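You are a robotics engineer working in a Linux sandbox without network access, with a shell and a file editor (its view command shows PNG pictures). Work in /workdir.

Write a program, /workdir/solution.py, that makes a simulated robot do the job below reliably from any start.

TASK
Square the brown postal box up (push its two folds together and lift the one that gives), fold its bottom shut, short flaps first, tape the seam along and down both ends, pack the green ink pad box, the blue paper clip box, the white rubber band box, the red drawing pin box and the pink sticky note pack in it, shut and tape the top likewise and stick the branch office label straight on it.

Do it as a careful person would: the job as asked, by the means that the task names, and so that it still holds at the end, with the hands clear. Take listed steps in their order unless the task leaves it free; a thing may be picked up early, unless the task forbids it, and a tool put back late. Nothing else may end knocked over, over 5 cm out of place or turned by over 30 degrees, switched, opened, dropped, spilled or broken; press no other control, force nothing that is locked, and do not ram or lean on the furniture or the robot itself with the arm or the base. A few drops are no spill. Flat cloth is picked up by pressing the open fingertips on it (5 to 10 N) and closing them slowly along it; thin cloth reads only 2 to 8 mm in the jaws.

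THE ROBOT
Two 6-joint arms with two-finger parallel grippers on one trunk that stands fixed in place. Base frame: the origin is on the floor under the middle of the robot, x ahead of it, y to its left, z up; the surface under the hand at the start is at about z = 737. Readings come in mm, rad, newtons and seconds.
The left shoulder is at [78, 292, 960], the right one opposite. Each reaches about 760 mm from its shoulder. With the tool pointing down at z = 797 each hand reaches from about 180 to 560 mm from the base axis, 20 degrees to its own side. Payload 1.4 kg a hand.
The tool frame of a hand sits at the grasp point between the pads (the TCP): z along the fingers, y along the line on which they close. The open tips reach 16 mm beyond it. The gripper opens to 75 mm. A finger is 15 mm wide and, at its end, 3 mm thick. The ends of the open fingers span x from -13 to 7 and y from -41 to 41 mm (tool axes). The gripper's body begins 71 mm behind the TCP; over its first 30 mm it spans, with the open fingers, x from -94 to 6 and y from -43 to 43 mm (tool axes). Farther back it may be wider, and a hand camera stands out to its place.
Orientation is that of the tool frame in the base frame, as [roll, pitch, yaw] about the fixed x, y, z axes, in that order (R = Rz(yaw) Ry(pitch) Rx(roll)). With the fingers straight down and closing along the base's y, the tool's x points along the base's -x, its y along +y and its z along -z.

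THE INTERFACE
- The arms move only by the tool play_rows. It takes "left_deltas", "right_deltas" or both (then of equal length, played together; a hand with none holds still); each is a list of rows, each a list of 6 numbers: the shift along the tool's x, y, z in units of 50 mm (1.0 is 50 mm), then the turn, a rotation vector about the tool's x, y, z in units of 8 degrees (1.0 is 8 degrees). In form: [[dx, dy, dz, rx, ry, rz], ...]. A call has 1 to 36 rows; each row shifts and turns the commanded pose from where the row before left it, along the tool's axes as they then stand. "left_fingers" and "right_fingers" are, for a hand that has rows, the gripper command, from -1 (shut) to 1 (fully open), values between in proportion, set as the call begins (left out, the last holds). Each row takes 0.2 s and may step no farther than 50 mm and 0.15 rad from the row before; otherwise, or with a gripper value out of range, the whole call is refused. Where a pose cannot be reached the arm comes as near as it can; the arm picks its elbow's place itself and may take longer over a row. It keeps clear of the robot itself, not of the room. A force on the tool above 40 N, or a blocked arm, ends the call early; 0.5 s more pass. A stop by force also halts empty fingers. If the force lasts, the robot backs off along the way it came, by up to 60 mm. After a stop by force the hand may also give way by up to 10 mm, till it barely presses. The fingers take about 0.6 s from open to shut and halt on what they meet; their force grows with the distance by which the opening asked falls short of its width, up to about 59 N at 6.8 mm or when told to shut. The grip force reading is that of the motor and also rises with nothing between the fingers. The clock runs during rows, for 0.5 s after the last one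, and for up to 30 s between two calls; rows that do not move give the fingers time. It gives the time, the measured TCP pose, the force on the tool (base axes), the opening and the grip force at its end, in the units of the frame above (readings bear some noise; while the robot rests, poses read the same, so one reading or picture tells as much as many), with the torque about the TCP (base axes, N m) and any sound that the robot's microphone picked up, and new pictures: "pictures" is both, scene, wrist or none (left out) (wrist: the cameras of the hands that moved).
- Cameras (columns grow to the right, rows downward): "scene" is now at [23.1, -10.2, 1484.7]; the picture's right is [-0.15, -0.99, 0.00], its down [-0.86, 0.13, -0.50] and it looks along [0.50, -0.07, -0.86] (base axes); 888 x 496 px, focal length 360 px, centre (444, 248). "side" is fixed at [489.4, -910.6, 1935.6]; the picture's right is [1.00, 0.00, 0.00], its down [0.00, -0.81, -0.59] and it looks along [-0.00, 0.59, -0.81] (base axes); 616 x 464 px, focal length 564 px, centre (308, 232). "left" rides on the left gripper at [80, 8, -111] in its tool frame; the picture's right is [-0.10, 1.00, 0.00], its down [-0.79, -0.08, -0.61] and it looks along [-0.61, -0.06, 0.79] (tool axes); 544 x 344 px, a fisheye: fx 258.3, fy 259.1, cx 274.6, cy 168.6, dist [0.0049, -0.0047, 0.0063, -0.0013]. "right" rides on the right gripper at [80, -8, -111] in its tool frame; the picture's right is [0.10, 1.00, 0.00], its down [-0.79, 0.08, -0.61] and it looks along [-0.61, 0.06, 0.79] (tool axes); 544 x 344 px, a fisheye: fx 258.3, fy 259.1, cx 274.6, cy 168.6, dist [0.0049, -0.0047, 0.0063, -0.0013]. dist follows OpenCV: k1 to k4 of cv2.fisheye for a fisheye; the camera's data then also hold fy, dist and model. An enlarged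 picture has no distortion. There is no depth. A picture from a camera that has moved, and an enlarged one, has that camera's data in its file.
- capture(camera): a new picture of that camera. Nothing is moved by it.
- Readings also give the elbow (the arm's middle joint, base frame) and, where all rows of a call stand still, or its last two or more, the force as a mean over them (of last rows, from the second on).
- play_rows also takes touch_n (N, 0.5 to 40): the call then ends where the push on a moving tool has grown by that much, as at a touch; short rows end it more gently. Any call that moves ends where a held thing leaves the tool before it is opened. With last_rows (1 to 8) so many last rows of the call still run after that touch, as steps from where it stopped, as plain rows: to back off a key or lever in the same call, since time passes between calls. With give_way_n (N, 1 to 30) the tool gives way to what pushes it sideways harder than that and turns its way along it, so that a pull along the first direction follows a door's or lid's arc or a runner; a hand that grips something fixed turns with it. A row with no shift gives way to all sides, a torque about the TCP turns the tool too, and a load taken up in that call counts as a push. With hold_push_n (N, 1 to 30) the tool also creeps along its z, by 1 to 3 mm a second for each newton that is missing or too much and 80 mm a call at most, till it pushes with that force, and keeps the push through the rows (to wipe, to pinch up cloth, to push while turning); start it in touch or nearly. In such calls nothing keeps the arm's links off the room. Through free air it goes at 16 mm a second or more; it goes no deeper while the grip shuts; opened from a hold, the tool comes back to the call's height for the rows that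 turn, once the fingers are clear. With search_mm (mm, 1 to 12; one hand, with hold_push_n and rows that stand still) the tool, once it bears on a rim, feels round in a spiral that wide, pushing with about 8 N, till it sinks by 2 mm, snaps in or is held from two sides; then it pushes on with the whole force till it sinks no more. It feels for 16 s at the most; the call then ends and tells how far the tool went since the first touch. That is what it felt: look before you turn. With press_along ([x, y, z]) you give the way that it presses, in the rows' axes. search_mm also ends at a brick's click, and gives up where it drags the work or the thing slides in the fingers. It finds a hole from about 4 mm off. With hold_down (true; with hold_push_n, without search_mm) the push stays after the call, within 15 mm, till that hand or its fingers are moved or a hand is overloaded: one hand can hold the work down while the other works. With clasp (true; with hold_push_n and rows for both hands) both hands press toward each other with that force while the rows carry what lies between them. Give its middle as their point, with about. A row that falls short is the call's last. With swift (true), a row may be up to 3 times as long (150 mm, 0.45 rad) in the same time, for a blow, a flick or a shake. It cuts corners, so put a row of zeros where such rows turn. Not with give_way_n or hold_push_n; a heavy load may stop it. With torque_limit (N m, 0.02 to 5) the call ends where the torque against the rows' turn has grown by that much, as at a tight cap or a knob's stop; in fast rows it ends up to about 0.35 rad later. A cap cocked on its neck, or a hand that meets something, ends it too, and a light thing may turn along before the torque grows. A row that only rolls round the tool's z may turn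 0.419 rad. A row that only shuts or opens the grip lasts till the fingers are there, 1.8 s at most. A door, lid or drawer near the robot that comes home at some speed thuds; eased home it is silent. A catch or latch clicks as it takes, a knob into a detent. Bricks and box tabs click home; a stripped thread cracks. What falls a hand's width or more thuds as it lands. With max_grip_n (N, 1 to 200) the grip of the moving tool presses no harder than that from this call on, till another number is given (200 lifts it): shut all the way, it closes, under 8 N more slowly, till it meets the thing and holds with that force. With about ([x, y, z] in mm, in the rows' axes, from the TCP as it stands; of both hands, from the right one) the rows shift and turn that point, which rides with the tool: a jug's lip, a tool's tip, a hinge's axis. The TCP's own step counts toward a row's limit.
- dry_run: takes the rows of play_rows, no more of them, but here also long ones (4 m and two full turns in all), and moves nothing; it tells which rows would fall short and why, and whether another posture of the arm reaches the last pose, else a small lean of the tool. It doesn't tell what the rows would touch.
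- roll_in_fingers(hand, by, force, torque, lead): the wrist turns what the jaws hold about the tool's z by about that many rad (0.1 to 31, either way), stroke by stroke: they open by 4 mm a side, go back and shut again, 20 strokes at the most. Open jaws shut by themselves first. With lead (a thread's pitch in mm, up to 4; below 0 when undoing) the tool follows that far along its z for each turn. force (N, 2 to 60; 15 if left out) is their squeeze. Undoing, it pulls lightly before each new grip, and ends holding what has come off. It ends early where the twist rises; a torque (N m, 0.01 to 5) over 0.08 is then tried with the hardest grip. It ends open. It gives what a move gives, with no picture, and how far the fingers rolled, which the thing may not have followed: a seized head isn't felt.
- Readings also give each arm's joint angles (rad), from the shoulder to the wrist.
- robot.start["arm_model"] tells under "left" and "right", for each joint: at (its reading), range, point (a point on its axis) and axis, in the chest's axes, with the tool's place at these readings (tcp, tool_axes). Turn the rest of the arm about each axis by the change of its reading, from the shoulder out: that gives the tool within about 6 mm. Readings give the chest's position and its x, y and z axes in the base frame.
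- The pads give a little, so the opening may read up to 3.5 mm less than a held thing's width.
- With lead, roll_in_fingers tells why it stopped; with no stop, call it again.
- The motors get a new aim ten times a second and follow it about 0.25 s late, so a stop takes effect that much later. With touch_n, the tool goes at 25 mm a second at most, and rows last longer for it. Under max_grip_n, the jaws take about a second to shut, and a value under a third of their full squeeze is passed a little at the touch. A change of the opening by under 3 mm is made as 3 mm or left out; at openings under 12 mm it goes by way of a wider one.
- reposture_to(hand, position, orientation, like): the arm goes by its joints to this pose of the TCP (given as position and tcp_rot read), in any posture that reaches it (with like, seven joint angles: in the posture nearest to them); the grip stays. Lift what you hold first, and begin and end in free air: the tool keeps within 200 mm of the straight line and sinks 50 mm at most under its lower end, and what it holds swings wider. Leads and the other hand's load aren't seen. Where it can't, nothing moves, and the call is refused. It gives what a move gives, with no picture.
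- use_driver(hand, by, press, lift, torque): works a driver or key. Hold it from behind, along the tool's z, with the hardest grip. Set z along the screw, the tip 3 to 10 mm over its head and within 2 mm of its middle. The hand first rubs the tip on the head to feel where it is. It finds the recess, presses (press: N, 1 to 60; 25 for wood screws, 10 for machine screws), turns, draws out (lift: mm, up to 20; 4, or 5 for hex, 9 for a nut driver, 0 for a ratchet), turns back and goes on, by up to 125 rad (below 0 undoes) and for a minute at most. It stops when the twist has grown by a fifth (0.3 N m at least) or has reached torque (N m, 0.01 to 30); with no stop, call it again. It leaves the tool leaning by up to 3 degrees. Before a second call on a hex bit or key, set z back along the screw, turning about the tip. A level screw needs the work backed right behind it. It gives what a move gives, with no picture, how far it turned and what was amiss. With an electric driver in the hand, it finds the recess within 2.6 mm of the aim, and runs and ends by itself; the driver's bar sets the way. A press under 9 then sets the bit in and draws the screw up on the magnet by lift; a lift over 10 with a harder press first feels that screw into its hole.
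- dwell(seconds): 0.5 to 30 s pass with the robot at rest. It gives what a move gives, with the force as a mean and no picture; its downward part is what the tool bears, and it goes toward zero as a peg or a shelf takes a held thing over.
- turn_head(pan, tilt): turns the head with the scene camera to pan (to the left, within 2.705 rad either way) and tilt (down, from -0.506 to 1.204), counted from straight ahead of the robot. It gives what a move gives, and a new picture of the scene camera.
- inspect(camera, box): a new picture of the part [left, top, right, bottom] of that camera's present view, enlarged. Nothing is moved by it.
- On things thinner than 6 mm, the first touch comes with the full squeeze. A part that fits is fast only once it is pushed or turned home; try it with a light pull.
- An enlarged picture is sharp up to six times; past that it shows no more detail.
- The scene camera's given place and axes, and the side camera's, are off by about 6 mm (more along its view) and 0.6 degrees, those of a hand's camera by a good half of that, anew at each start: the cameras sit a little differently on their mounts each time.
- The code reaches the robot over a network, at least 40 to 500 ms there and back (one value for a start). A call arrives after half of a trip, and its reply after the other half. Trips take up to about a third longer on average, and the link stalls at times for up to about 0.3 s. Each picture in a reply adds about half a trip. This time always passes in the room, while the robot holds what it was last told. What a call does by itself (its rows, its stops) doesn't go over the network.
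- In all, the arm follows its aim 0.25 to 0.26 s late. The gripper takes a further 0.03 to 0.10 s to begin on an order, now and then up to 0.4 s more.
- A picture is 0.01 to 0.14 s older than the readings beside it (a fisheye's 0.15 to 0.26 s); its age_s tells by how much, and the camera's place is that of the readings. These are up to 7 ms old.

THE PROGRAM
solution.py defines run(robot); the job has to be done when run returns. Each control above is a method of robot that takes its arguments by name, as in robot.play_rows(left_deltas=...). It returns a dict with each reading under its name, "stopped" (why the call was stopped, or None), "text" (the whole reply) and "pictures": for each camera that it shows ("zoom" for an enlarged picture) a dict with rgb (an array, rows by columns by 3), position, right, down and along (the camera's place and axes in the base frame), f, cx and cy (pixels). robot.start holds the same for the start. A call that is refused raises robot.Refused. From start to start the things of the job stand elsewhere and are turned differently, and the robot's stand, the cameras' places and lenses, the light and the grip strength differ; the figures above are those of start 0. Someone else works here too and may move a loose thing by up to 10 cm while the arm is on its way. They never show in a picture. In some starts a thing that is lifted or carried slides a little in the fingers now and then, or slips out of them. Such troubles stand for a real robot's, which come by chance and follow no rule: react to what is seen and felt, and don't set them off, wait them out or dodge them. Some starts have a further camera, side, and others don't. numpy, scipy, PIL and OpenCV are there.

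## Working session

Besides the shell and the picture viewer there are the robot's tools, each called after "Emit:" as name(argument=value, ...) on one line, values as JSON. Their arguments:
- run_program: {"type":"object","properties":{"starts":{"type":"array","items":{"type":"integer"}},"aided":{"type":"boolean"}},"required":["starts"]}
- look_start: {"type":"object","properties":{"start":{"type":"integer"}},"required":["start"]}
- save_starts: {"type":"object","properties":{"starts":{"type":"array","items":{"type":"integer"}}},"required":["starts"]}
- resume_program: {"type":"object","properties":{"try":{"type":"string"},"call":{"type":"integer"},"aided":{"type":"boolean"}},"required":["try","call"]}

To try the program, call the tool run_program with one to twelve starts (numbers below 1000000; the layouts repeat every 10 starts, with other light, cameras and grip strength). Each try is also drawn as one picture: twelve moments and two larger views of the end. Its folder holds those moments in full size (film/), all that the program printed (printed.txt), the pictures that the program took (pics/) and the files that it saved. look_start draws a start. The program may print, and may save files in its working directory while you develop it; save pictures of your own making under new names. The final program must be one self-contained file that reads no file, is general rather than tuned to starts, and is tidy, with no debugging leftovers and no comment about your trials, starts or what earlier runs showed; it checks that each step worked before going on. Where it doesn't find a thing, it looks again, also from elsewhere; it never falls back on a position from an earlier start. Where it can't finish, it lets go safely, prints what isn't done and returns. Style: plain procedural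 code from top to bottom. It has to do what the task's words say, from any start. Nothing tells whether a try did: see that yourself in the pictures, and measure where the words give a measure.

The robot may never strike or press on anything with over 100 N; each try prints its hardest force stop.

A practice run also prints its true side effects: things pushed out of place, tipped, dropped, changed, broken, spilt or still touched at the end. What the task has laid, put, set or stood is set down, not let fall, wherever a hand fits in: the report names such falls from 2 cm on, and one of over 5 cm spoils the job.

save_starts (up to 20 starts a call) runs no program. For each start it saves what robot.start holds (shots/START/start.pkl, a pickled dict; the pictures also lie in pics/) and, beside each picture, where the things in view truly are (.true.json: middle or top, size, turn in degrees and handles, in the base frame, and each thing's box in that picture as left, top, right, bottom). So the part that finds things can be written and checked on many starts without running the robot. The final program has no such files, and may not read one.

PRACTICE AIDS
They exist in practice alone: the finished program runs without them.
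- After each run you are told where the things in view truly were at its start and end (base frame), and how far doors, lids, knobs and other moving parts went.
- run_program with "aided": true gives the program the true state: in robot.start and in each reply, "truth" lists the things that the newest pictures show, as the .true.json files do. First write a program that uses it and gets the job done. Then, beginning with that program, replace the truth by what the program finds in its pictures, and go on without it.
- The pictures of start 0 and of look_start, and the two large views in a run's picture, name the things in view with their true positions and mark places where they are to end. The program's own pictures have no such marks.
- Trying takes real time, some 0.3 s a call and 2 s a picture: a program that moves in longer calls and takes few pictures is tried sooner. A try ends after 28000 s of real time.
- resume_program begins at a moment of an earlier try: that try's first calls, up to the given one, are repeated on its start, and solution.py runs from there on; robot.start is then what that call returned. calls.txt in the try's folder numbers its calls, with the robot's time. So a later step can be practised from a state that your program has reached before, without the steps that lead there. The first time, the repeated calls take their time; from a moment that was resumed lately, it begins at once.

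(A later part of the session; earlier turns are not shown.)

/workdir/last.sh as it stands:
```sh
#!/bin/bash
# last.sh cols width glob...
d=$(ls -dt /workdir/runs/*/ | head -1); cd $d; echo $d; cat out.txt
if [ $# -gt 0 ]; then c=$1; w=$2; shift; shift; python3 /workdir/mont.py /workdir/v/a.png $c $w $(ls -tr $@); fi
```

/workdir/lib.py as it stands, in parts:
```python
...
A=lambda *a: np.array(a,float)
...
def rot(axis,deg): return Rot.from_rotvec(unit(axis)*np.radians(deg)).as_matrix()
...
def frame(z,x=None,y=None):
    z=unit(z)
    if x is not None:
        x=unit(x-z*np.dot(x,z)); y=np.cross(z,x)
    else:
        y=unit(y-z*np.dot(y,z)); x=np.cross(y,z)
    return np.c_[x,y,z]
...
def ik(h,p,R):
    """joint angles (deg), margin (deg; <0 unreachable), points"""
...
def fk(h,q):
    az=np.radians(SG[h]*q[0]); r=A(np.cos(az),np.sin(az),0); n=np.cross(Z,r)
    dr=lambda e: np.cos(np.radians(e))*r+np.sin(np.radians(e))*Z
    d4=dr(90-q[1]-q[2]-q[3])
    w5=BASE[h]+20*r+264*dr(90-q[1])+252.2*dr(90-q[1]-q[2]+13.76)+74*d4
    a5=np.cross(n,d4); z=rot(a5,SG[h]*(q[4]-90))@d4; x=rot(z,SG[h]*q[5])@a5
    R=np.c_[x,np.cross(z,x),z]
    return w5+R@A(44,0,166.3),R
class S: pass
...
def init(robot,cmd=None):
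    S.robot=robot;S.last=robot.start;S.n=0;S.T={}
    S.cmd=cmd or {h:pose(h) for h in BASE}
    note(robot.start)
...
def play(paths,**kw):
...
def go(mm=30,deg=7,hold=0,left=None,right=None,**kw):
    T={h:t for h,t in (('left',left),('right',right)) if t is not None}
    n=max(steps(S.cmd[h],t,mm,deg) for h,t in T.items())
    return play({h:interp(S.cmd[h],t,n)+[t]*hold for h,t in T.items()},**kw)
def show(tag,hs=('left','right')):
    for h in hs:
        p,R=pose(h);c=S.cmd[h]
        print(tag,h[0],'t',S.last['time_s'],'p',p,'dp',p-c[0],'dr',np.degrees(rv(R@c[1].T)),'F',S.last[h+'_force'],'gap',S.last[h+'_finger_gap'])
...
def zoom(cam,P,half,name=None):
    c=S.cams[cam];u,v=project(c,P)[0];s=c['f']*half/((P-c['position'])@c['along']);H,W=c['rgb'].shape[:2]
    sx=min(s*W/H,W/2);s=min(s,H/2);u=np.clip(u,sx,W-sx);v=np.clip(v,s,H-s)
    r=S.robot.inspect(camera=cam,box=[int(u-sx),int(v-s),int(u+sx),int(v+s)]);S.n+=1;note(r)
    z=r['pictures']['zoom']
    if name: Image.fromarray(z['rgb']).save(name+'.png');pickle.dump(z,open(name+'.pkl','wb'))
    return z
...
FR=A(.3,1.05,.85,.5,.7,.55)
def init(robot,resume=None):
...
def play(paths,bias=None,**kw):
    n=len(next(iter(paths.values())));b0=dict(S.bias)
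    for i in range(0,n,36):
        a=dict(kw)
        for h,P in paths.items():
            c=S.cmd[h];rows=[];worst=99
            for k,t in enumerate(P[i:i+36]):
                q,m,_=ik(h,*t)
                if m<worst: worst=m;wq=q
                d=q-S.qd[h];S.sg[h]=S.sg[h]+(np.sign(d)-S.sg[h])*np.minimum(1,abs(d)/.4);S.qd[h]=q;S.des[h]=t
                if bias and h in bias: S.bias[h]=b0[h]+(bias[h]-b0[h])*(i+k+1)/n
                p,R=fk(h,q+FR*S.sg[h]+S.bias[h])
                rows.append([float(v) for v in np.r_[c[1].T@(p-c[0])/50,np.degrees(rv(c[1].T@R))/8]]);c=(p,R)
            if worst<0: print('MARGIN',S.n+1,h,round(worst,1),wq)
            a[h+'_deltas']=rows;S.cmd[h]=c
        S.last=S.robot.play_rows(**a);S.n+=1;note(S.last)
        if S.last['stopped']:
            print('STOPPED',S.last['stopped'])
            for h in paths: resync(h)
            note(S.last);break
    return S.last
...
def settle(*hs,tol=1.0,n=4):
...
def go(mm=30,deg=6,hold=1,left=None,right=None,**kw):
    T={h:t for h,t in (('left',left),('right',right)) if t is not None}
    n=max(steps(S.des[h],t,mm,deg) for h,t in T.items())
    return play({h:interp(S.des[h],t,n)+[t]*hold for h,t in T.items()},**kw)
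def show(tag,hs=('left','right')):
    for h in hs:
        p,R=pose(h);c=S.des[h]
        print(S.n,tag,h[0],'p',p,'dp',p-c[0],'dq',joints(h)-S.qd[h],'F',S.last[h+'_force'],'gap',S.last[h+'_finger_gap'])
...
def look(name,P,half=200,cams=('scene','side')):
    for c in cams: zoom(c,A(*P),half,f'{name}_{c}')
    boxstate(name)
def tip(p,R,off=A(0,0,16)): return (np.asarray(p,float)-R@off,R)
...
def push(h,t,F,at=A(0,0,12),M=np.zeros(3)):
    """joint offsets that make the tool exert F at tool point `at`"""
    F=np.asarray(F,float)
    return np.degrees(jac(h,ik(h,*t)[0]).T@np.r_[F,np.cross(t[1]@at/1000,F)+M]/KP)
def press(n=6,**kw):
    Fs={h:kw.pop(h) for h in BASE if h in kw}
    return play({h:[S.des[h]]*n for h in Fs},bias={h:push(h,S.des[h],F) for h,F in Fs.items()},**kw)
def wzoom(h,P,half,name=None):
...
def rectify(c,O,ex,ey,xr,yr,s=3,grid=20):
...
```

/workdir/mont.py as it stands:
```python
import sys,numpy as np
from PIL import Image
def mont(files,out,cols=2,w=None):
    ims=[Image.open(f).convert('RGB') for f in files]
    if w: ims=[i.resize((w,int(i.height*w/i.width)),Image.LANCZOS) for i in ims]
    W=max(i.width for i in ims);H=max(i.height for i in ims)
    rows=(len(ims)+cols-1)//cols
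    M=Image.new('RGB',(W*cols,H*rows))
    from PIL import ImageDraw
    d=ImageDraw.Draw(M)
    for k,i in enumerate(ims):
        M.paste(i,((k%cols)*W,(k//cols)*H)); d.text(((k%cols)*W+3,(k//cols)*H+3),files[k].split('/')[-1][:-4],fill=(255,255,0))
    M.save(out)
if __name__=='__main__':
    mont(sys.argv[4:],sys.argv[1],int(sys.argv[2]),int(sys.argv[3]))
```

Emit:
run_program(starts=[6], aided=true)

```text
start 6: the program ran to its end; ended at 33 s after 25 calls; force stops 0; side effects: none; picture: runs/013_start6/film.png
truly, at the start (base frame, mm): brown postal box middle [453.0, 29.0, 744.0], turned -87.0 degrees; green ink pad box middle [482.0, 236.0, 761.0], turned 87.0 degrees; brown postal box inside top [413.0, 27.0, 820.0], turned -87.0 degrees; blue paper clip box middle [592.0, 231.0, 763.0], turned 87.0 degrees; white rubber band box middle [418.0, 329.0, 765.0], turned 87.0 degrees; red drawing pin box middle [600.0, 320.0, 764.0], turned 87.0 degrees; pink sticky note pack middle [512.0, 324.0, 766.0], turned 87.0 degrees; branch office label middle [492.0, -503.0, 817.0], turned -90.0 degrees; brown postal box back bottom flap middle [377.0, -125.0, 753.0], turned to 0.0 degrees (shut 90.0, open 0.0); brown postal box right bottom flap middle [383.0, -160.0, 746.0], turned to -0.0 degrees (shut 90.0, open 0.0); goods board middle [506.0, 280.0, 746.0], turned 87.0 degrees; brown postal box front bottom flap middle [369.0, 25.0, 744.0], turned to 0.0 degrees (shut 90.0, open 0.0); brown postal box left bottom flap middle [371.0, 60.0, 750.0], turned to 0.0 degrees (shut 90.0, open 0.0); brown postal box back wall middle [461.0, -120.0, 753.0], turned to 178.0 degrees (shut 90.0, open 0.0); brown postal box right wall middle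 [463.0, -156.0, 746.0], turned to 2.0 degrees (shut 90.0, open 0.0); brown postal box left wall middle [451.0, 64.0, 750.0], turned to 2.0 degrees (shut 90.0, open 0.0)
truly, at the end (base frame, mm): brown postal box middle [453.0, 29.0, 744.0], turned -87.0 degrees; green ink pad box middle [482.0, 236.0, 761.0], turned 87.0 degrees; brown postal box inside top [413.0, 27.0, 820.0], turned -87.0 degrees; blue paper clip box middle [592.0, 231.0, 763.0], turned 87.0 degrees; white rubber band box middle [418.0, 329.0, 765.0], turned 87.0 degrees; red drawing pin box middle [600.0, 320.0, 764.0], turned 87.0 degrees; pink sticky note pack middle [512.0, 324.0, 766.0], turned 87.0 degrees; branch office label middle [492.0, -503.0, 817.0], turned -90.0 degrees; red tape gun middle [447.0, -336.0, 771.0], turned 2.0 degrees; brown postal box right bottom flap middle [383.0, -160.0, 746.0], turned to -0.0 degrees (shut 90.0, open 0.0); brown postal box right wall middle [463.0, -156.0, 746.0], turned to 2.0 degrees (shut 90.0, open 0.0); brown postal box back bottom flap middle [377.0, -125.0, 753.0], turned to 0.0 degrees (shut 90.0, open 0.0); brown postal box back wall middle [461.0, -120.0, 753.0], turned to 178.0 degrees (shut 90.0, open 0.0); brown postal box right top flap middle [543.0, -151.0, 746.0], turned to -0.0 degrees (shut 90.0, open 0.0); brown postal box back top flap middle [545.0, -116.0, 753.0], turned to 0.0 degrees (shut 90.0, open 0.0); label feeder middle [518.0, -503.0, 779.0], turned -90.0 degrees
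truly, parts that move: brown postal box back bottom flap turns from 90 (shut) to 0 (open) degrees: 0 at the start, 0 to 0 on the way, 0 at the end; brown postal box right bottom flap turns from 90 (shut) to 0 (open) degrees: -0 at the start, -0 to -0 on the way, -0 at the end; brown postal box front bottom flap turns from 90 (shut) to 0 (open) degrees: 0 at the start, 0 to 0 on the way, 0 at the end; brown postal box left bottom flap turns from 90 (shut) to 0 (open) degrees: 0 at the start, 0 to 0 on the way, 0 at the end; brown postal box back wall turns from 90 (shut) to 0 (open) degrees: 178 at the start, 178 to 178 on the way, 178 at the end; brown postal box right wall turns from 90 (shut) to 0 (open) degrees: 2 at the start, 2 to 2 on the way, 2 at the end; brown postal box left wall turns from 90 (shut) to 0 (open) degrees: 2 at the start, 2 to 2 on the way, 2 at the end; brown postal box right top flap turns from 90 (shut) to 0 (open) degrees: -0 at the start, -0 to -0 on the way, -0 at the end
```

```bash
cd /workdir; d=$(ls -dt runs/*/|head -1); python3 -c "
from lib import *
R=rot(Z,2);ld=lambda n:pickle.load(open('$d'+n+'.pkl','rb'))
Image.fromarray(rectify(ld('g5'),A(447,-336,797),R[:,0],R[:,1],(40,180),(-70,30),5,10)).save('$d/r1.png')
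Image.fromarray(rectify(ld('g2'),A(447,-336,795),R[:,0],R[:,1],(-175,175),(-90,90),2)).save('$d/r2.png')
"; ./last.sh 3 600 'g[1345].png' 'r?.png'
```

```text
/workdir/runs/013_start6/
{'name': 'red tape gun', 'centre': [447.0, -336.0, 771.0], 'size': [307.0, 125.0, 58.0], 'yaw': 2.0, 'tilt': 0, 'foot_top_z': [742.0, 800.0], 'handles': [[354.0, -357.0, 771.0]], 'n': 25} {'name': 'label feeder', 'centre': [518.0, -503.0, 779.0], 'size': [120.0, 118.0, 75.0], 'yaw': -90.0, 'tilt': 0, 'foot_top_z': [742.0, 817.0], 'n': 25}
calls 25
```

View /workdir/v/a.png

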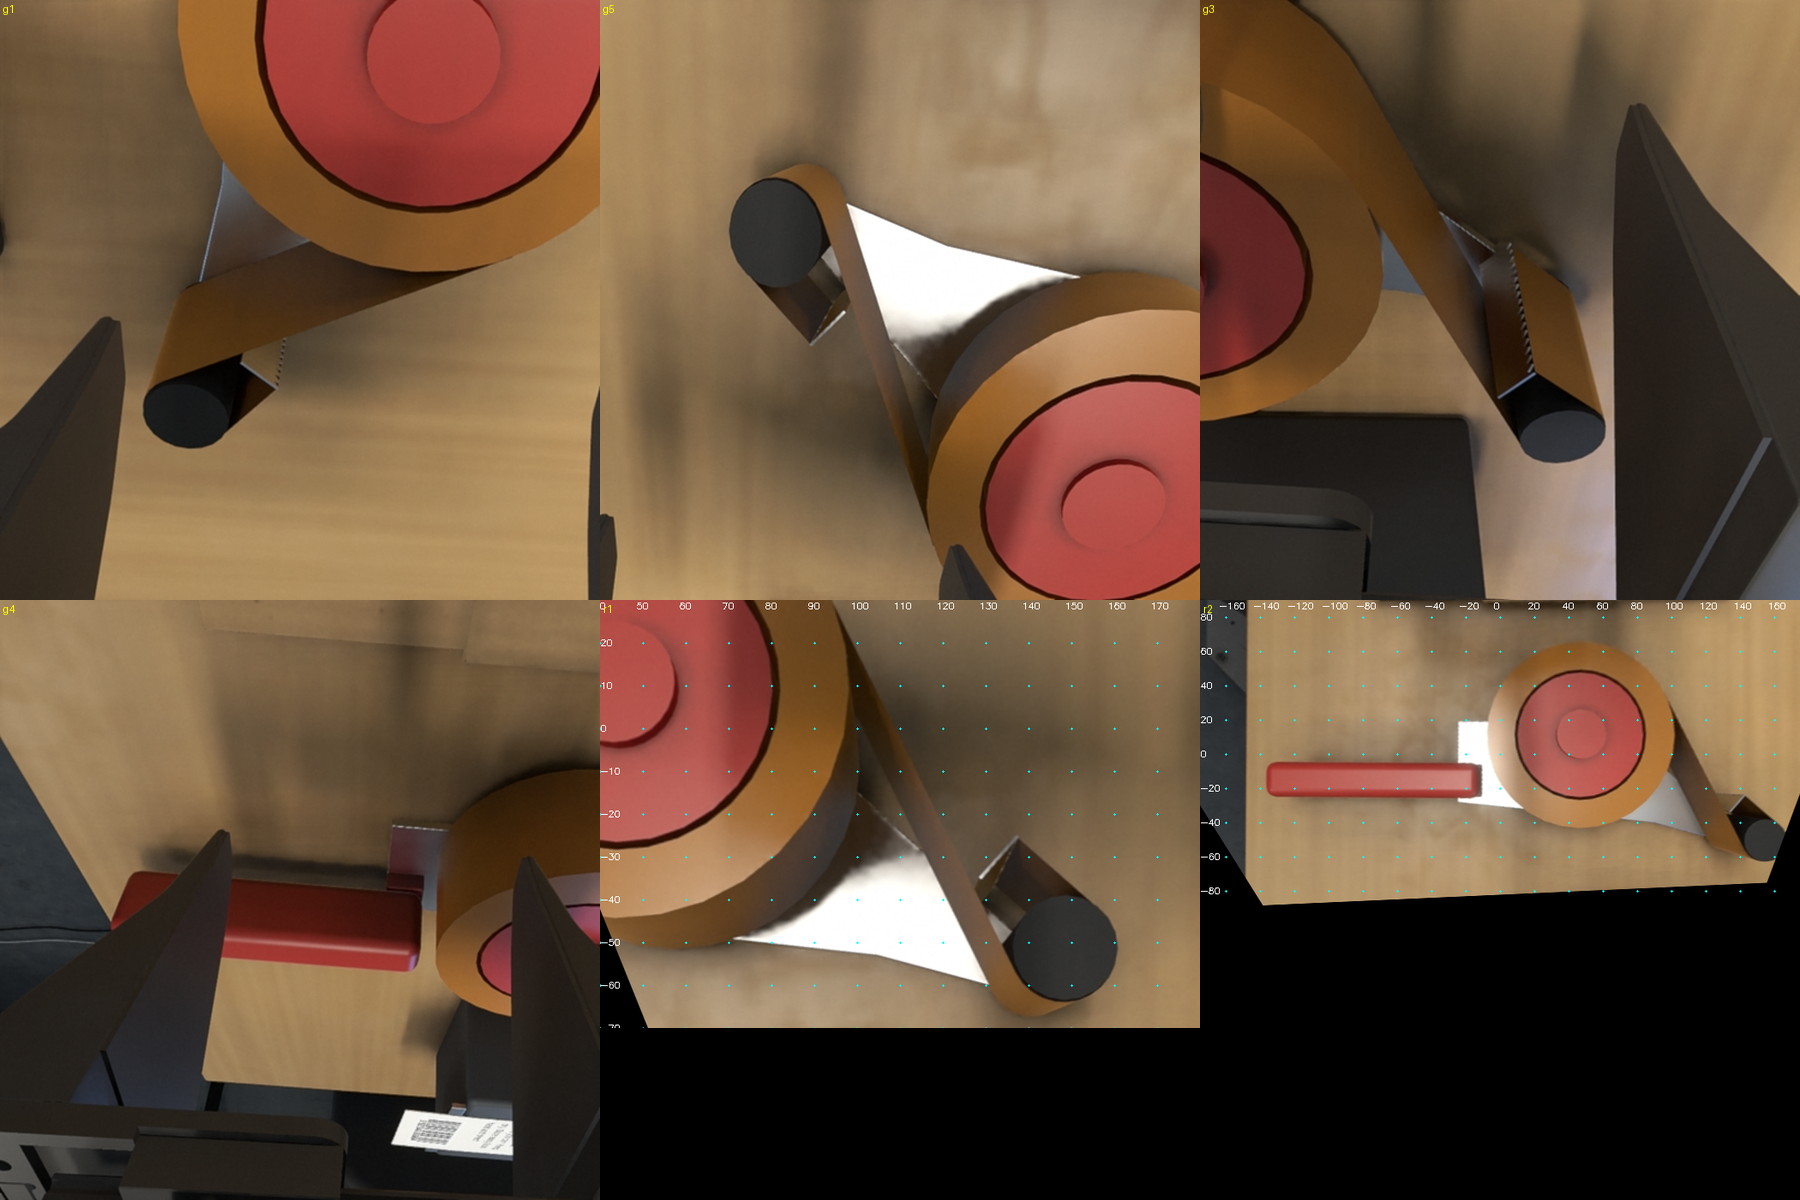

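```bash
cd /workdir
cat >> lib.py <<'E'

ROLLER=A(141.5,-50.5,0)
def hv(deg): return A(np.cos(np.radians(deg)),np.sin(np.radians(deg)),0)
def gun_grip(beta,x=-52): 
    b=np.radians(beta);return A(x,-17.7,-5),frame(A(np.sin(b),0,-np.cos(b)),x=-X)
def gun_tool(roller,t,phi,grip):
    f=np.radians(phi);xg=-Z*np.cos(f)-t*np.sin(f);zg=np.cross(Z,t);Rg=np.c_[xg,np.cross(zg,xg),zg]
    return roller+Rg@(grip[0]-ROLLER),Rg@grip[1]
E
cat > exp.py <<'E'
from lib import *
def run(robot):
    init(robot)
    G=A(447,-336,771);Rg=rot(Z,2);g=gun_grip(30);p,R=G+Rg@g[0],Rg@g[1]
    RL=frame(A(.2,-.3,-1),x=-X)
    go(right=(p+90*Z,R),left=tip(A(450,110,800),RL),left_fingers=-1,right_fingers=.5)
    go(15,right=(p,R),left=tip(A(450,110,750),RL));settle('right',tol=2);press(left=-15*Z)
    go(right=(p,R),right_fingers=-1,hold=4);show('grip');wzoom('right',G+Rg@A(70,0,25),100,'g0_w')
    go(10,right=(p+100*Z,R),hold=3);show('lift',['right']);wzoom('right',G+Rg@A(70,0,125),100,'g1_w');print(S.T.get('red tape gun'),S.last['right_moment'])
    t=hv(200);Q=A(530,-60,767)
    go(20,4,right=gun_tool(Q+70*Z,t,20,g),hold=3);show('over',['right']);look('over',Q+100*Z);print(S.T.get('red tape gun'),S.last['right_moment'])
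    go(5,right=gun_tool(Q+10*Z,t,20,g),hold=3);show('near',['right']);look('near',Q,80,['side'])
    go(5,right=gun_tool(Q-25*Z,t,20,g),hold=3);show('press',['right']);look('press',Q,80,['side'])
    go(5,right=gun_tool(Q-25*Z+70*t,t,20,g),hold=3);show('drag',['right']);look('drag',Q,80,['side']);print(S.last['text'][-200:])
    go(5,right=gun_tool(Q-25*Z+140*t,t,20,g),hold=3);show('drag',['right']);look('drag2',Q+70*t,120);print(S.last['text'][-200:])
    print(list(S.T))
E
python3 mock.py
```

```text
MARGIN 8 right -0.6 [ 5.9 52.7 43.5 88.6 36.7 53.7]
mock calls 10Traceback (most recent call last):
  File "/workdir/mock.py", line 22, in <module>
    try: exp.run(Rb())
         ~~~~~~~^^^^^^
  File "/workdir/exp.py", line 11, in run
    go(20,4,right=gun_tool(Q+70*Z,t,20,g),hold=3);show('over',['right']);look('over',Q+100*Z);print(S.T.get('red tape gun'),S.last['right_moment'])
                                                                         ~~~~^^^^^^^^^^^^^^^^
  File "/workdir/lib.py", line 167, in look
    boxstate(name)
    ~~~~~~~~^^^^^^
  File "/workdir/lib.py", line 164, in boxstate
    t=S.T['inside'];print(S.n,tag,'inside',t['top'],t['yaw'],o)
      ~~~^^^^^^^^^^
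KeyError: 'inside'
```

```bash
cd /workdir; sed -i "s/    t=S.T\['inside'\];print(S.n,tag,'inside',t\['top'\],t\['yaw'\],o)/    t=S.T.get('inside',{});print(S.n,tag,'inside',t.get('top'),t.get('yaw'),o)/" lib.py; sed -i 's/,t,20,g/,t,25,g/' exp.py; python3 mock.py
```

```text
mock calls 19
```

Emit:
run_program(starts=[6], aided=true)

```text
start 6: the program ran to its end; ended at 36 s after 20 calls; force stops 0; side effects: post carton left is still touched; post gun is still touched; picture: runs/014_start6/film.png
truly, at the start (base frame, mm): brown postal box middle [453.0, 29.0, 744.0], turned -87.0 degrees; green ink pad box middle [482.0, 236.0, 761.0], turned 87.0 degrees; brown postal box inside top [413.0, 27.0, 820.0], turned -87.0 degrees; blue paper clip box middle [592.0, 231.0, 763.0], turned 87.0 degrees; white rubber band box middle [418.0, 329.0, 765.0], turned 87.0 degrees; red drawing pin box middle [600.0, 320.0, 764.0], turned 87.0 degrees; pink sticky note pack middle [512.0, 324.0, 766.0], turned 87.0 degrees; branch office label middle [492.0, -503.0, 817.0], turned -90.0 degrees; brown postal box back bottom flap middle [377.0, -125.0, 753.0], turned to 0.0 degrees (shut 90.0, open 0.0); brown postal box right bottom flap middle [383.0, -160.0, 746.0], turned to -0.0 degrees (shut 90.0, open 0.0); goods board middle [506.0, 280.0, 746.0], turned 87.0 degrees; brown postal box front bottom flap middle [369.0, 25.0, 744.0], turned to 0.0 degrees (shut 90.0, open 0.0); brown postal box left bottom flap middle [371.0, 60.0, 750.0], turned to 0.0 degrees (shut 90.0, open 0.0); brown postal box back wall middle [461.0, -120.0, 753.0], turned to 178.0 degrees (shut 90.0, open 0.0); brown postal box right wall middle [463.0, -156.0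, 746.0], turned to 2.0 degrees (shut 90.0, open 0.0); brown postal box left wall middle [451.0, 64.0, 750.0], turned to 2.0 degrees (shut 90.0, open 0.0)
truly, at the end (base frame, mm): brown postal box middle [453.0, 29.0, 744.0], turned -87.0 degrees; green ink pad box middle [482.0, 236.0, 761.0], turned 87.0 degrees; brown postal box inside top [413.0, 27.0, 820.0], turned -87.0 degrees; blue paper clip box middle [592.0, 231.0, 763.0], turned 87.0 degrees; white rubber band box middle [418.0, 329.0, 765.0], turned 87.0 degrees; red drawing pin box middle [600.0, 320.0, 764.0], turned 87.0 degrees; pink sticky note pack middle [512.0, 324.0, 766.0], turned 87.0 degrees; branch office label middle [492.0, -503.0, 817.0], turned -90.0 degrees; brown postal box left wall middle [451.0, 64.0, 750.0], turned to 2.0 degrees (shut 90.0, open 0.0); red tape gun middle [398.0, -110.0, 913.0], turned 21.0 degrees; brown postal box left bottom flap middle [371.0, 60.0, 750.0], turned to 0.0 degrees (shut 90.0, open 0.0); brown postal box left top flap middle [531.0, 68.0, 750.0], turned to 0.0 degrees (shut 90.0, open 0.0); brown postal box front bottom flap middle [369.0, 24.0, 744.0], turned to 0.0 degrees (shut 90.0, open 0.0); brown postal box front top flap middle [537.0, 33.0, 744.0], turned to 0.0 degrees (shut 90.0, open 0.0); goods board middle [506.0, 280.0, 746.0], turned 87.0 degrees; brown postal box back bottom flap middle [377.0, -125.0, 753.0], turned to 0.0 degrees (shut 90.0, open 0.0)
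truly, parts that move: brown postal box back bottom flap turns from 90 (shut) to 0 (open) degrees: 0 at the start, 0 to 0 on the way, 0 at the end; brown postal box right bottom flap turns from 90 (shut) to 0 (open) degrees: -0 at the start, -0 to -0 on the way, -0 at the end; brown postal box front bottom flap turns from 90 (shut) to 0 (open) degrees: 0 at the start, 0 to 0 on the way, 0 at the end; brown postal box left bottom flap turns from 90 (shut) to 0 (open) degrees: 0 at the start, 0 to 0 on the way, 0 at the end; brown postal box back wall turns from 90 (shut) to 0 (open) degrees: 178 at the start, 178 to 178 on the way, 178 at the end; brown postal box right wall turns from 90 (shut) to 0 (open) degrees: 2 at the start, 2 to 2 on the way, 2 at the end; brown postal box left wall turns from 90 (shut) to 0 (open) degrees: 2 at the start, 2 to 2 on the way, 2 at the end; brown postal box left top flap turns from 90 (shut) to 0 (open) degrees: 0 at the start, 0 to 0 on the way, 0 at the end
```

```bash
cd /workdir; ./last.sh 3 500 '*_[ws]*.png'
```

```text
/workdir/runs/014_start6/
5 grip l p [442.  117.7 762.6] dp [-5.   3.2 -2.5] dq [-0.1 -0.1  0.7  0.3  0.2 -0.2] F [0.0, 1.5, 18.2] gap 0.0
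5 grip r p [ 399.  -357.6  766.6] dp [ 3.4 -2.1  0.6] dq [-0.3  0.1  0.3 -1.6 -0.2 -0.3] F [0.5, 0.6, -0.1] gap 21.8
7 lift r p [ 374.8 -352.6  849.2] dp [-20.8   2.9 -16.8] dq [-0.2  1.2  1.5  2.3 -0.1 -0.4] F [-0.3, 0.2, -5.9] gap 21.8
{'name': 'red tape gun', 'centre': [421.0, -331.0, 849.0], 'size': [307.0, 125.0, 58.0], 'yaw': 3.0, 'tilt': 5, 'foot_top_z': [805.0, 893.0], 'handles': [[329.0, -353.0, 857.0]], 'n': 8} [-0.04, 0.26, -0.04]
9 over r p [ 476.8  -78.1 1000.3] dp [ -2.6  -5.  -25.9] dq [-0.1  1.1  0.9  1.2  4.8 -0.1] F [3.5, -1.9, -3.2] gap 21.8
11 over inside [413.0, 27.0, 820.0] -87.0  fbf=0 lbf=0 bw=178 lw=2 ltf=0 ftf=0
{'name': 'red tape gun', 'centre': [514.0, -80.0, 957.0], 'size': [307.0, 125.0, 58.0], 'yaw': 5.0, 'tilt': 84, 'foot_top_z': [789.0, 1125.0], 'handles': [[466.0, -88.0, 1039.0]], 'n': 11} [-0.07, 0.18, 0.0]
12 near r p [476.1 -75.3 957.8] dp [-3.3 -2.2 -8.4] dq [-0.1 -0.1  1.   0.6  2.   0.5] F [-1.2, -0.2, 0.5] gap 21.8
13 near inside [413.0, 27.0, 820.0] -87.0  fbf=0 lbf=0 bw=178 lw=2 ltf=0 ftf=0
14 press r p [482.  -70.8 952.4] dp [ 2.6  2.3 21.2] dq [ 0.  -1.4 -0.8 -0.  -2.7  0.7] F [-0.2, -1.0, 6.3] gap 21.8
15 press inside [413.0, 27.0, 820.0] -87.0  fbf=0 lbf=0 bw=178 lw=2 ltf=0 ftf=0
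16 drag r p [420.9 -94.4 947.6] dp [ 7.3  2.6 16.4] dq [ 0.  -0.6 -1.4 -1.7 -3.3 -2.4] F [2.6, 0.2, 3.1] gap 21.8
17 drag inside [413.0, 27.0, 820.0] -87.0  fbf=0 lbf=0 bw=178 lw=2 ltf=0 ftf=0
lbow: [233.9, -281.9, 1174.1]
right joints allow a turn about the tool's z of: [0.873, -3.316]
chest position: [-0.2, 0.1, 959.8]
chest axes: [[1.0, 0.0, 0.0003], [0.0, 1.0, 0.0], [-0.0003, 0.0, 1.0]]
18 drag r p [ 355.2 -118.5  946.3] dp [ 7.4  2.5 15.1] dq [ 0.  -1.  -0.7 -2.3 -3.5 -2. ] F [1.5, 0.3, 2.2] gap 21.8
20 drag2 inside [413.0, 27.0, 820.0] -87.0  bbf=0 fbf=0 lbf=0 lw=2 ltf=0 ftf=0
lbow: [190.0, -293.1, 1200.0]
right joints allow a turn about the tool's z of: [1.047, -3.142]
chest position: [-0.2, 0.1, 959.8]
chest axes: [[1.0, 0.0, 0.0003], [0.0, 1.0, 0.0], [-0.0003, 0.0, 1.0]]
['brown postal box', 'green ink pad box', 'inside', 'blue paper clip box', 'white rubber band box', 'red drawing pin box', 'pink sticky note pack', 'branch office label', 'back bottom flap', 'right bottom flap', 'goods board', 'front bottom flap', 'left bottom flap', 'back wall', 'right wall', 'left wall', 'red tape gun', 'left top flap', 'front top flap', 'label feeder']
calls 20
```

View /workdir/v/a.png

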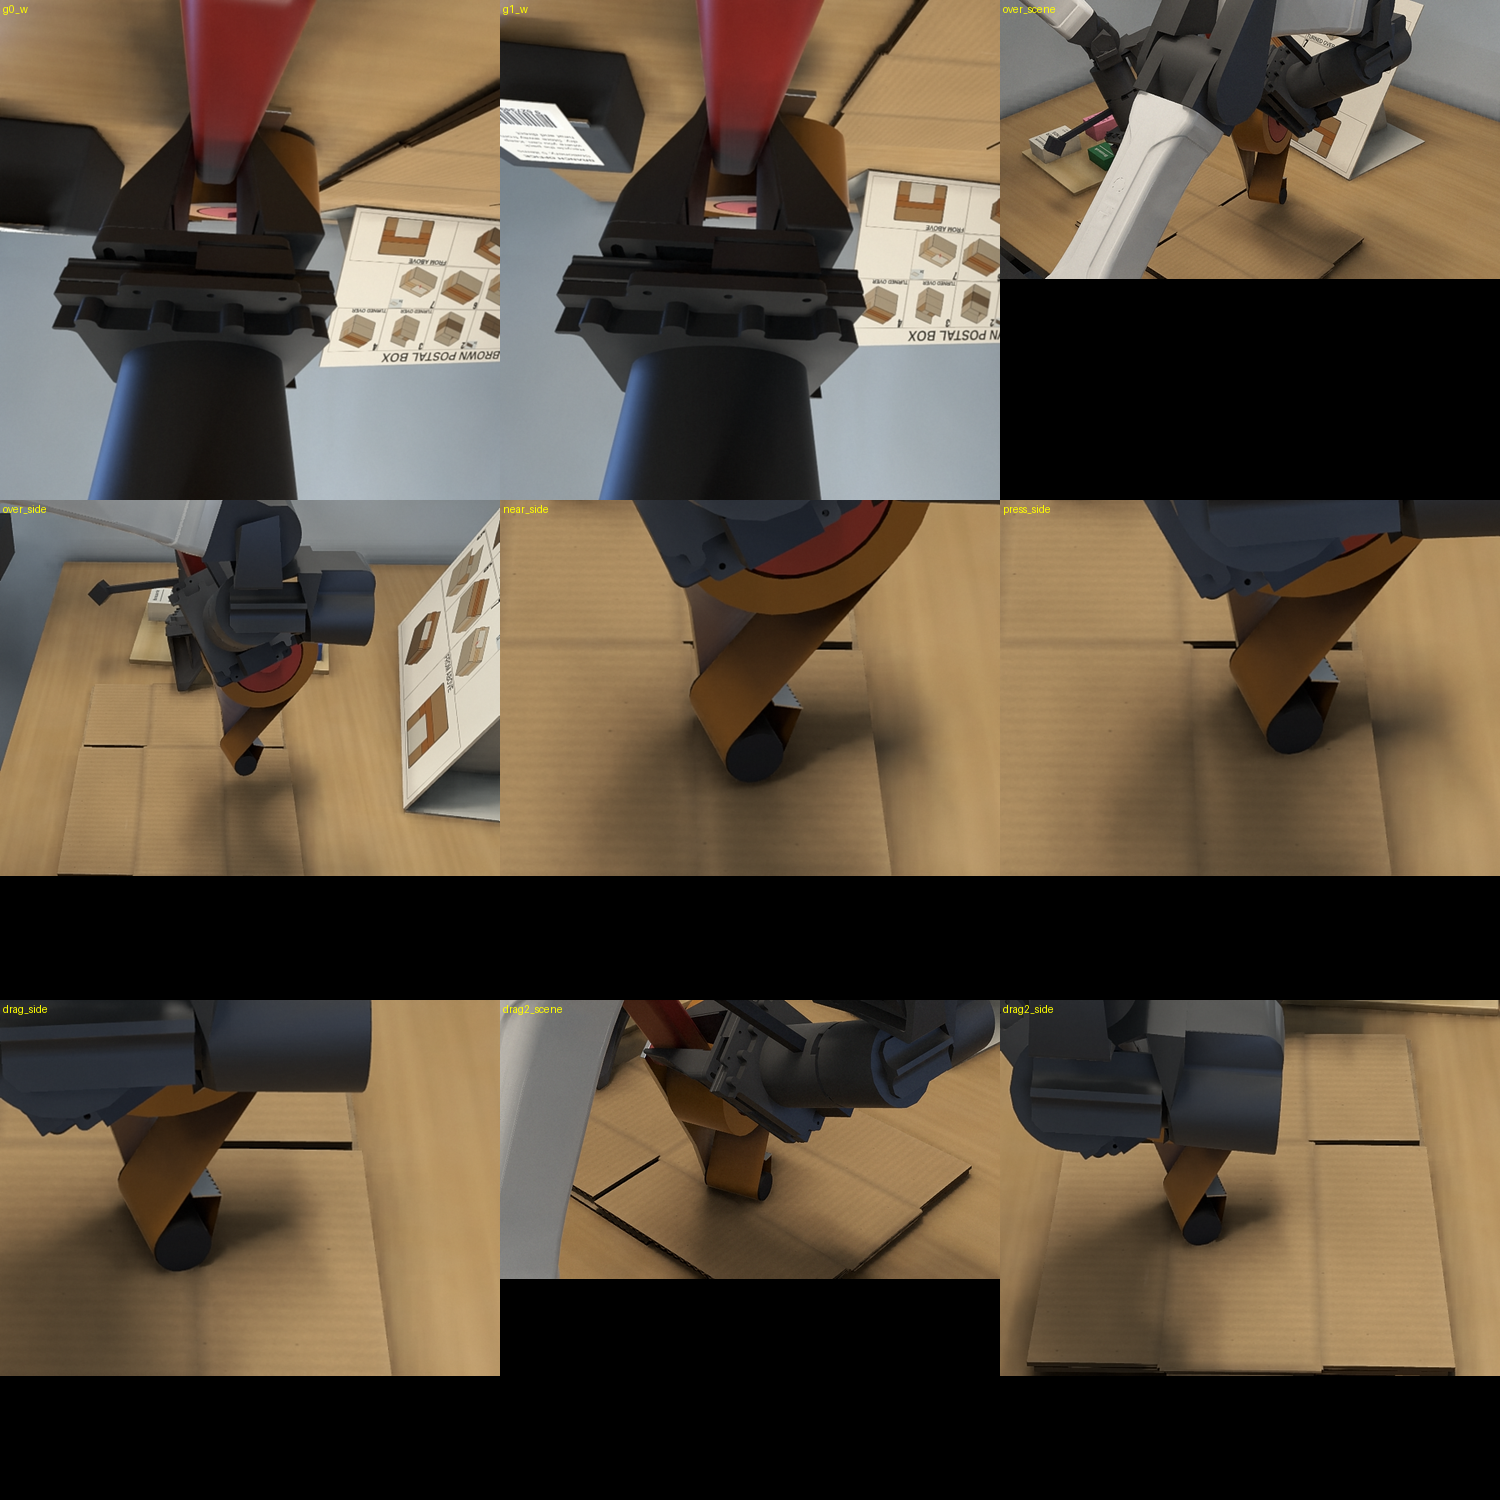

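```bash
cd /workdir; python3 - <<'E'
s=open('lib.py').read()
s=s.replace("""                q,m,_=ik(h,*t)
                if m<worst""","""                ext=push(h,t[:2],*t[2:]) if len(t)>2 else np.zeros(6)
                t=t[:2];q,m,_=ik(h,*t)
                if S.v.get('load'+h): ext=ext+push(h,t,S.v['load'+h][0]*Z,S.v['load'+h][1])
                if m<worst""")
s=s.replace("p,R=fk(h,q+FR*S.sg[h]+S.bias[h])","p,R=fk(h,q+FR*S.sg[h]+S.bias[h]+ext)")
s+='''
def gun_path(keys,t,g,mm=6,deg=3):
    """keys: (roller centre, lean, force on the work)"""
    at=g[1].T@(ROLLER-g[0]);P=[]
    for a,b in zip(keys,keys[1:]):
        n=int(np.ceil(max(np.linalg.norm(b[0]-a[0])/mm,abs(b[1]-a[1])/deg,np.linalg.norm(b[2]-a[2])/1.5,1)))
        for k in range(1,n+1):
            c=[x+(y-x)*k/n for x,y in zip(a,b)]
            P.append((*gun_tool(c[0],t,c[1],g),c[2],at))
    return P
def sound():
    return [l for l in S.last['text'].split('\\n') if not l.startswith(('left','right','chest','time','head'))]
'''
open('lib.py','w').write(s)
E
cat > exp.py <<'E'
from lib import *
def run(robot):
    init(robot,('014_start6',18))
    g=gun_grip(30);S.v['loadright']=(4.3,g[1].T@(A(8,-5,0)-g[0]))
    t=hv(200);Q=A(530,-60,780)+140*t;N=0*Z
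    k=(Q-38*Z,25,N)
    for i,(phi,f) in enumerate(((25,18),(45,12),(0,12),(-25,12),(-46,12))):
        a=Q-(70 if phi>-10 else 30)*t
        K=[k,(k[0],k[1],N),(a+25*Z,phi,N),(a,phi,N),(a,phi,-f*Z),(a+50*t,phi,-f*Z+2*t)];k=K[-1]
        play({'right':gun_path(K,t,g)});show(f'phi{phi}',['right']);zoom('scene',k[0],50,f't{i}_scene');zoom('side',k[0],50,f't{i}_side');print(sound())
E
python3 mock.py
```

```text
MARGIN 27 right -23.9 [  8.8  72.9  13.8 111.9  31.8  68.4]
MARGIN 28 right -19.1 [  8.8  73.5  18.  107.1  31.8  68.4]
MARGIN 31 right -38.1 [ 10.   79.7  13.8 124.9  35.3  74.2]
MARGIN 32 right -36.2 [  9.   81.5  13.8 124.2  35.9  72.8]
MARGIN 35 right -72.4 [ 11.   87.4  13.8 133.6  37.   79.6]
MARGIN 36 right -58.5 [ 10.6  89.6  13.8 131.7  37.3  79.2]
mock calls 38
```

```bash
cd /workdir; python3 -c "
from lib import *
g=gun_grip(30)
for P in (A(400,-190,780),A(370,-200,780)):
  for th in (150,170,190,210,230,250): print(P,th,[round(ik('right',*gun_tool(P,hv(th),f,g))[1]) for f in (45,25,10,0,-10,-25,-46)])
"
```

```text
[ 400. -190.  780.] 150 [-6, -10, -10, -9, -8, -5, 3]
[ 400. -190.  780.] 170 [7, 25, 26, 26, 26, 3, -35]
[ 400. -190.  780.] 190 [20, 26, 14, 3, -10, -38, -45]
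[ 400. -190.  780.] 210 [0, -6, -15, -26, -45, -47, -63]
[ 400. -190.  780.] 230 [-22, -28, -40, -51, -51, -52, -72]
[ 400. -190.  780.] 250 [-44, -57, -56, -55, -54, -55, -72]
[ 370. -200.  780.] 150 [-9, -7, -6, -5, -3, 1, 8]
[ 370. -200.  780.] 170 [4, 27, 28, 28, 25, 6, -37]
[ 370. -200.  780.] 190 [21, 23, 13, 5, -6, -27, -46]
[ 370. -200.  780.] 210 [0, -4, -12, -19, -30, -47, -51]
[ 370. -200.  780.] 230 [-18, -23, -30, -39, -52, -52, -56]
[ 370. -200.  780.] 250 [-35, -39, -49, -56, -55, -55, -56]
```

```bash
cd /workdir; cat > exp.py <<'E'
from lib import *
def run(robot):
    init(robot,('014_start6',18))
    g=gun_grip(30);S.v['loadright']=(4.3,g[1].T@(A(8,-5,0)-g[0]))
    Q=A(400,-190,767);N=0*Z
    k=(A(530,-60,742)+140*hv(200),25,N);t=hv(200)
    for i,(phi,f,th) in enumerate(((25,18,175),(45,12,180),(0,12,170),(-25,12,165),(-46,12,150))):
        play({'right':gun_path([k,(k[0],k[1],N),(np.r_[k[0][:2],790],k[1],N)],t,g)})
        t=hv(th);K=[(Q+25*Z,phi,N),(Q,phi,N),(Q,phi,-f*Z),(Q+40*t,phi,-f*Z+2*t)];k=K[-1]
        go(right=gun_tool(K[0][0],t,phi,g))
        play({'right':gun_path(K,t,g)});show(f'phi{phi}',['right']);zoom('side',k[0],50,f't{i}_side');print(sound(),S.T['red tape gun']['tilt'])
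E
python3 mock.py
```

```text
MARGIN 37 right -0.8 [-15.2  51.5  87.5  60.9  21.7 118.8]
mock calls 38
```

Emit:
resume_program(try="014_start6", call=18, aided=true)

```text
start 6: the program ran to its end; ended at 86 s after 20 calls; force stops 0; side effects: post carton left is still touched; post gun is still touched; picture: runs/015_start6/film.png
truly, at the start (base frame, mm): brown postal box middle [453.0, 29.0, 744.0], turned -87.0 degrees; green ink pad box middle [482.0, 236.0, 761.0], turned 87.0 degrees; brown postal box inside top [413.0, 27.0, 820.0], turned -87.0 degrees; blue paper clip box middle [592.0, 231.0, 763.0], turned 87.0 degrees; white rubber band box middle [418.0, 329.0, 765.0], turned 87.0 degrees; red drawing pin box middle [600.0, 320.0, 764.0], turned 87.0 degrees; pink sticky note pack middle [512.0, 324.0, 766.0], turned 87.0 degrees; branch office label middle [492.0, -503.0, 817.0], turned -90.0 degrees; brown postal box back bottom flap middle [377.0, -125.0, 753.0], turned to 0.0 degrees (shut 90.0, open 0.0); brown postal box right bottom flap middle [383.0, -160.0, 746.0], turned to -0.0 degrees (shut 90.0, open 0.0); goods board middle [506.0, 280.0, 746.0], turned 87.0 degrees; brown postal box front bottom flap middle [369.0, 25.0, 744.0], turned to 0.0 degrees (shut 90.0, open 0.0); brown postal box left bottom flap middle [371.0, 60.0, 750.0], turned to 0.0 degrees (shut 90.0, open 0.0); brown postal box back wall middle [461.0, -120.0, 753.0], turned to 178.0 degrees (shut 90.0, open 0.0); brown postal box right wall middle [463.0, -156.0, 746.0], turned to 2.0 degrees (shut 90.0, open 0.0); brown postal box left wall middle [451.0, 64.0, 750.0], turned to 2.0 degrees (shut 90.0, open 0.0)
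truly, at the end (base frame, mm): brown postal box middle [453.0, 28.0, 744.0], turned -87.0 degrees; green ink pad box middle [482.0, 236.0, 761.0], turned 87.0 degrees; brown postal box inside top [414.0, 26.0, 820.0], turned -87.0 degrees; blue paper clip box middle [592.0, 231.0, 763.0], turned 87.0 degrees; white rubber band box middle [418.0, 329.0, 765.0], turned 87.0 degrees; red drawing pin box middle [600.0, 320.0, 764.0], turned 87.0 degrees; pink sticky note pack middle [512.0, 324.0, 766.0], turned 87.0 degrees; branch office label middle [492.0, -503.0, 817.0], turned -90.0 degrees; brown postal box left wall middle [451.0, 63.0, 750.0], turned to 2.0 degrees (shut 90.0, open 0.0); red tape gun middle [501.0, -245.0, 842.0], turned 150.0 degrees; brown postal box left bottom flap middle [371.0, 59.0, 750.0], turned to 0.0 degrees (shut 90.0, open 0.0); brown postal box left top flap middle [531.0, 68.0, 750.0], turned to 0.0 degrees (shut 90.0, open 0.0); brown postal box front bottom flap middle [369.0, 23.0, 744.0], turned to 0.0 degrees (shut 90.0, open 0.0); brown postal box front top flap middle [537.0, 33.0, 744.0], turned to 0.0 degrees (shut 90.0, open 0.0); goods board middle [506.0, 280.0, 746.0], turned 87.0 degrees; brown postal box right top flap middle [543.0, -152.0, 746.0], turned to -0.1 degrees (shut 90.0, open 0.0)
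truly, parts that move: brown postal box back bottom flap turns from 90 (shut) to 0 (open) degrees: 0 at the start, 0 to 0.7 on the way, 0.5 at the end; brown postal box right bottom flap turns from 90 (shut) to 0 (open) degrees: -0 at the start, -0.1 to -0 on the way, -0.1 at the end; brown postal box front bottom flap turns from 90 (shut) to 0 (open) degrees: 0 at the start, 0 to 0 on the way, 0 at the end; brown postal box left bottom flap turns from 90 (shut) to 0 (open) degrees: 0 at the start, 0 to 0 on the way, 0 at the end; brown postal box back wall turns from 90 (shut) to 0 (open) degrees: 178 at the start, 178 to 178 on the way, 178 at the end; brown postal box right wall turns from 90 (shut) to 0 (open) degrees: 2 at the start, 2 to 2 on the way, 2 at the end; brown postal box left wall turns from 90 (shut) to 0 (open) degrees: 2 at the start, 2 to 2.1 on the way, 2 at the end; brown postal box left top flap turns from 90 (shut) to 0 (open) degrees: 0 at the start, 0 to 0 on the way, 0 at the end
```

```bash
cd /workdir; ./last.sh 3 400 '*_[ws]*.png'
```

```text
/workdir/runs/015_start6/
21 phi25 r p [ 300.1 -176.1  952.4] dp [-8.6  0.9 -3.8] dq [-0.  -0.6  0.8  3.4  0.7  1.3] F [2.2, -0.3, 12.7] gap 21.8
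[] 87
25 phi45 r p [ 242.  -183.3  924.7] dp [-4.4  1.7 -2.3] dq [ 0.1 -0.5  0.9  1.   0.7  1.9] F [2.6, -0.2, 7.2] gap 21.8
[] 90
29 phi0 r p [ 380.4 -185.4  937.4] dp [-13.4  -1.6 -23.1] dq [-0.   1.2  1.4  3.1  4.1  0.9] F [1.9, -2.3, 3.6] gap 21.8
[] 84
33 phi-25 r p [ 463.9 -202.6  916. ] dp [ -6.5   1.1 -12.5] dq [ 0.1  1.3  0.5  0.8  1.2 -0.7] F [3.5, -2.3, 4.5] gap 21.8
[] 87
MARGIN 37 right -0.8 [-15.2  51.5  87.5  60.9  21.7 118.8]
37 phi-46 r p [ 515.9 -248.3  887.5] dp [ 7.8 -1.6  9.7] dq [-0.  -0.3 -1.2 -2.2 -0.6 -4.3] F [3.1, -2.1, 9.0] gap 21.8
[] 92
calls 38
```

View /workdir/v/a.png

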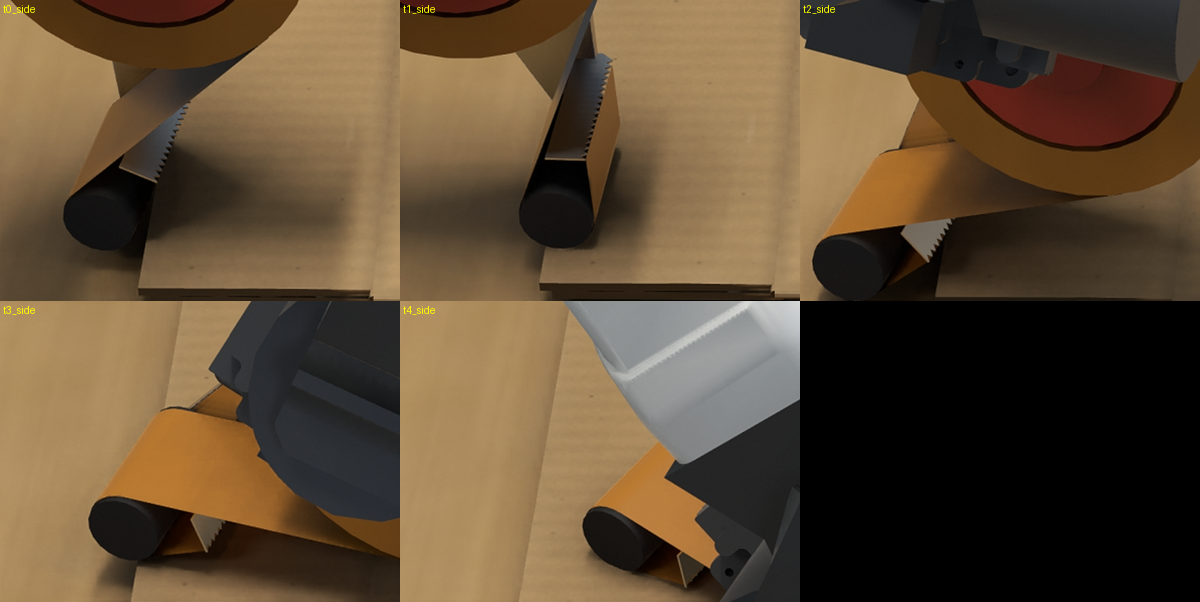

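```bash
cd /workdir
cat >> lib.py <<'E'
def rays(c,uv):
    uv=np.atleast_2d(uv).astype(float);a=(uv[:,0]-c['cx'])/c['f'];b=(uv[:,1]-c['cy'])/c.get('fy',c['f']);z=np.ones_like(a)
    if c.get('model')=='fisheye':
        d=np.hypot(a,b)+1e-9;k=c['dist'];t=d.copy()
        for _ in range(5): t=d/(1+k[0]*t**2+k[1]*t**4+k[2]*t**6+k[3]*t**8)
        a,b,z=a/d*np.sin(t),b/d*np.sin(t),np.cos(t)
    r=a[:,None]*c['right']+b[:,None]*c['down']+z[:,None]*c['along']
    return r/np.linalg.norm(r,axis=1)[:,None]
def on_plane(c,uv,z):
    r=rays(c,uv);return c['position']+r*((z-c['position'][2])/r[:,2])[:,None]
def tri(*obs):
    M=np.zeros((3,3));b=np.zeros(3)
    for c,uv in obs:
        r=rays(c,uv)[0];Pm=np.eye(3)-np.outer(r,r);M+=Pm;b+=Pm@c['position']
    return np.linalg.solve(M,b)
E
python3 -c "
from lib import *
P=lambda i,c:pickle.load(open(f'shots/{i}/start.pkl','rb'))['pictures'][c]
print(tri((P(0,'side'),(157,348)),(P(7,'side'),(868-616,1270-928)),(P(6,'side'),(130,1250-928))))
print(tri((P(0,'side'),(160,367)),(P(7,'side'),(874-616,1289-928)),(P(6,'side'),(139,1276-928))))
print('card6',on_plane(P(6,'side'),[(423,1186-928),(452,1110-928),(517,1195-928)],742))
print('card0',on_plane(P(0,'side'),[(355,255),(432,286)],737),on_plane(P(0,'scene'),[(307,161)],737),tri((P(0,'scene'),(303,34)),(P(0,'side'),(487,97))))
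print('table0',on_plane(P(0,'scene'),[(151,357),(600,335),(645,103)],737))
"
```

```text
[ 165.8 -385.7  793.5]
[ 172.6 -405.9  754.5]
card6 [[ 700.9  -94.   742. ]
 [ 818.   242.2  742. ]
 [ 895.7 -108.6  742. ]]
card0 [[ 608.  -106.2  737. ]
 [ 793.3 -197.7  737. ]] [[787.5 264.2 737. ]] [934.8 194.9 998.6]
table0 [[ 285.9  555.5  737. ]
 [ 196.5 -367.5  737. ]
 [ 882.6 -773.   737. ]]
```

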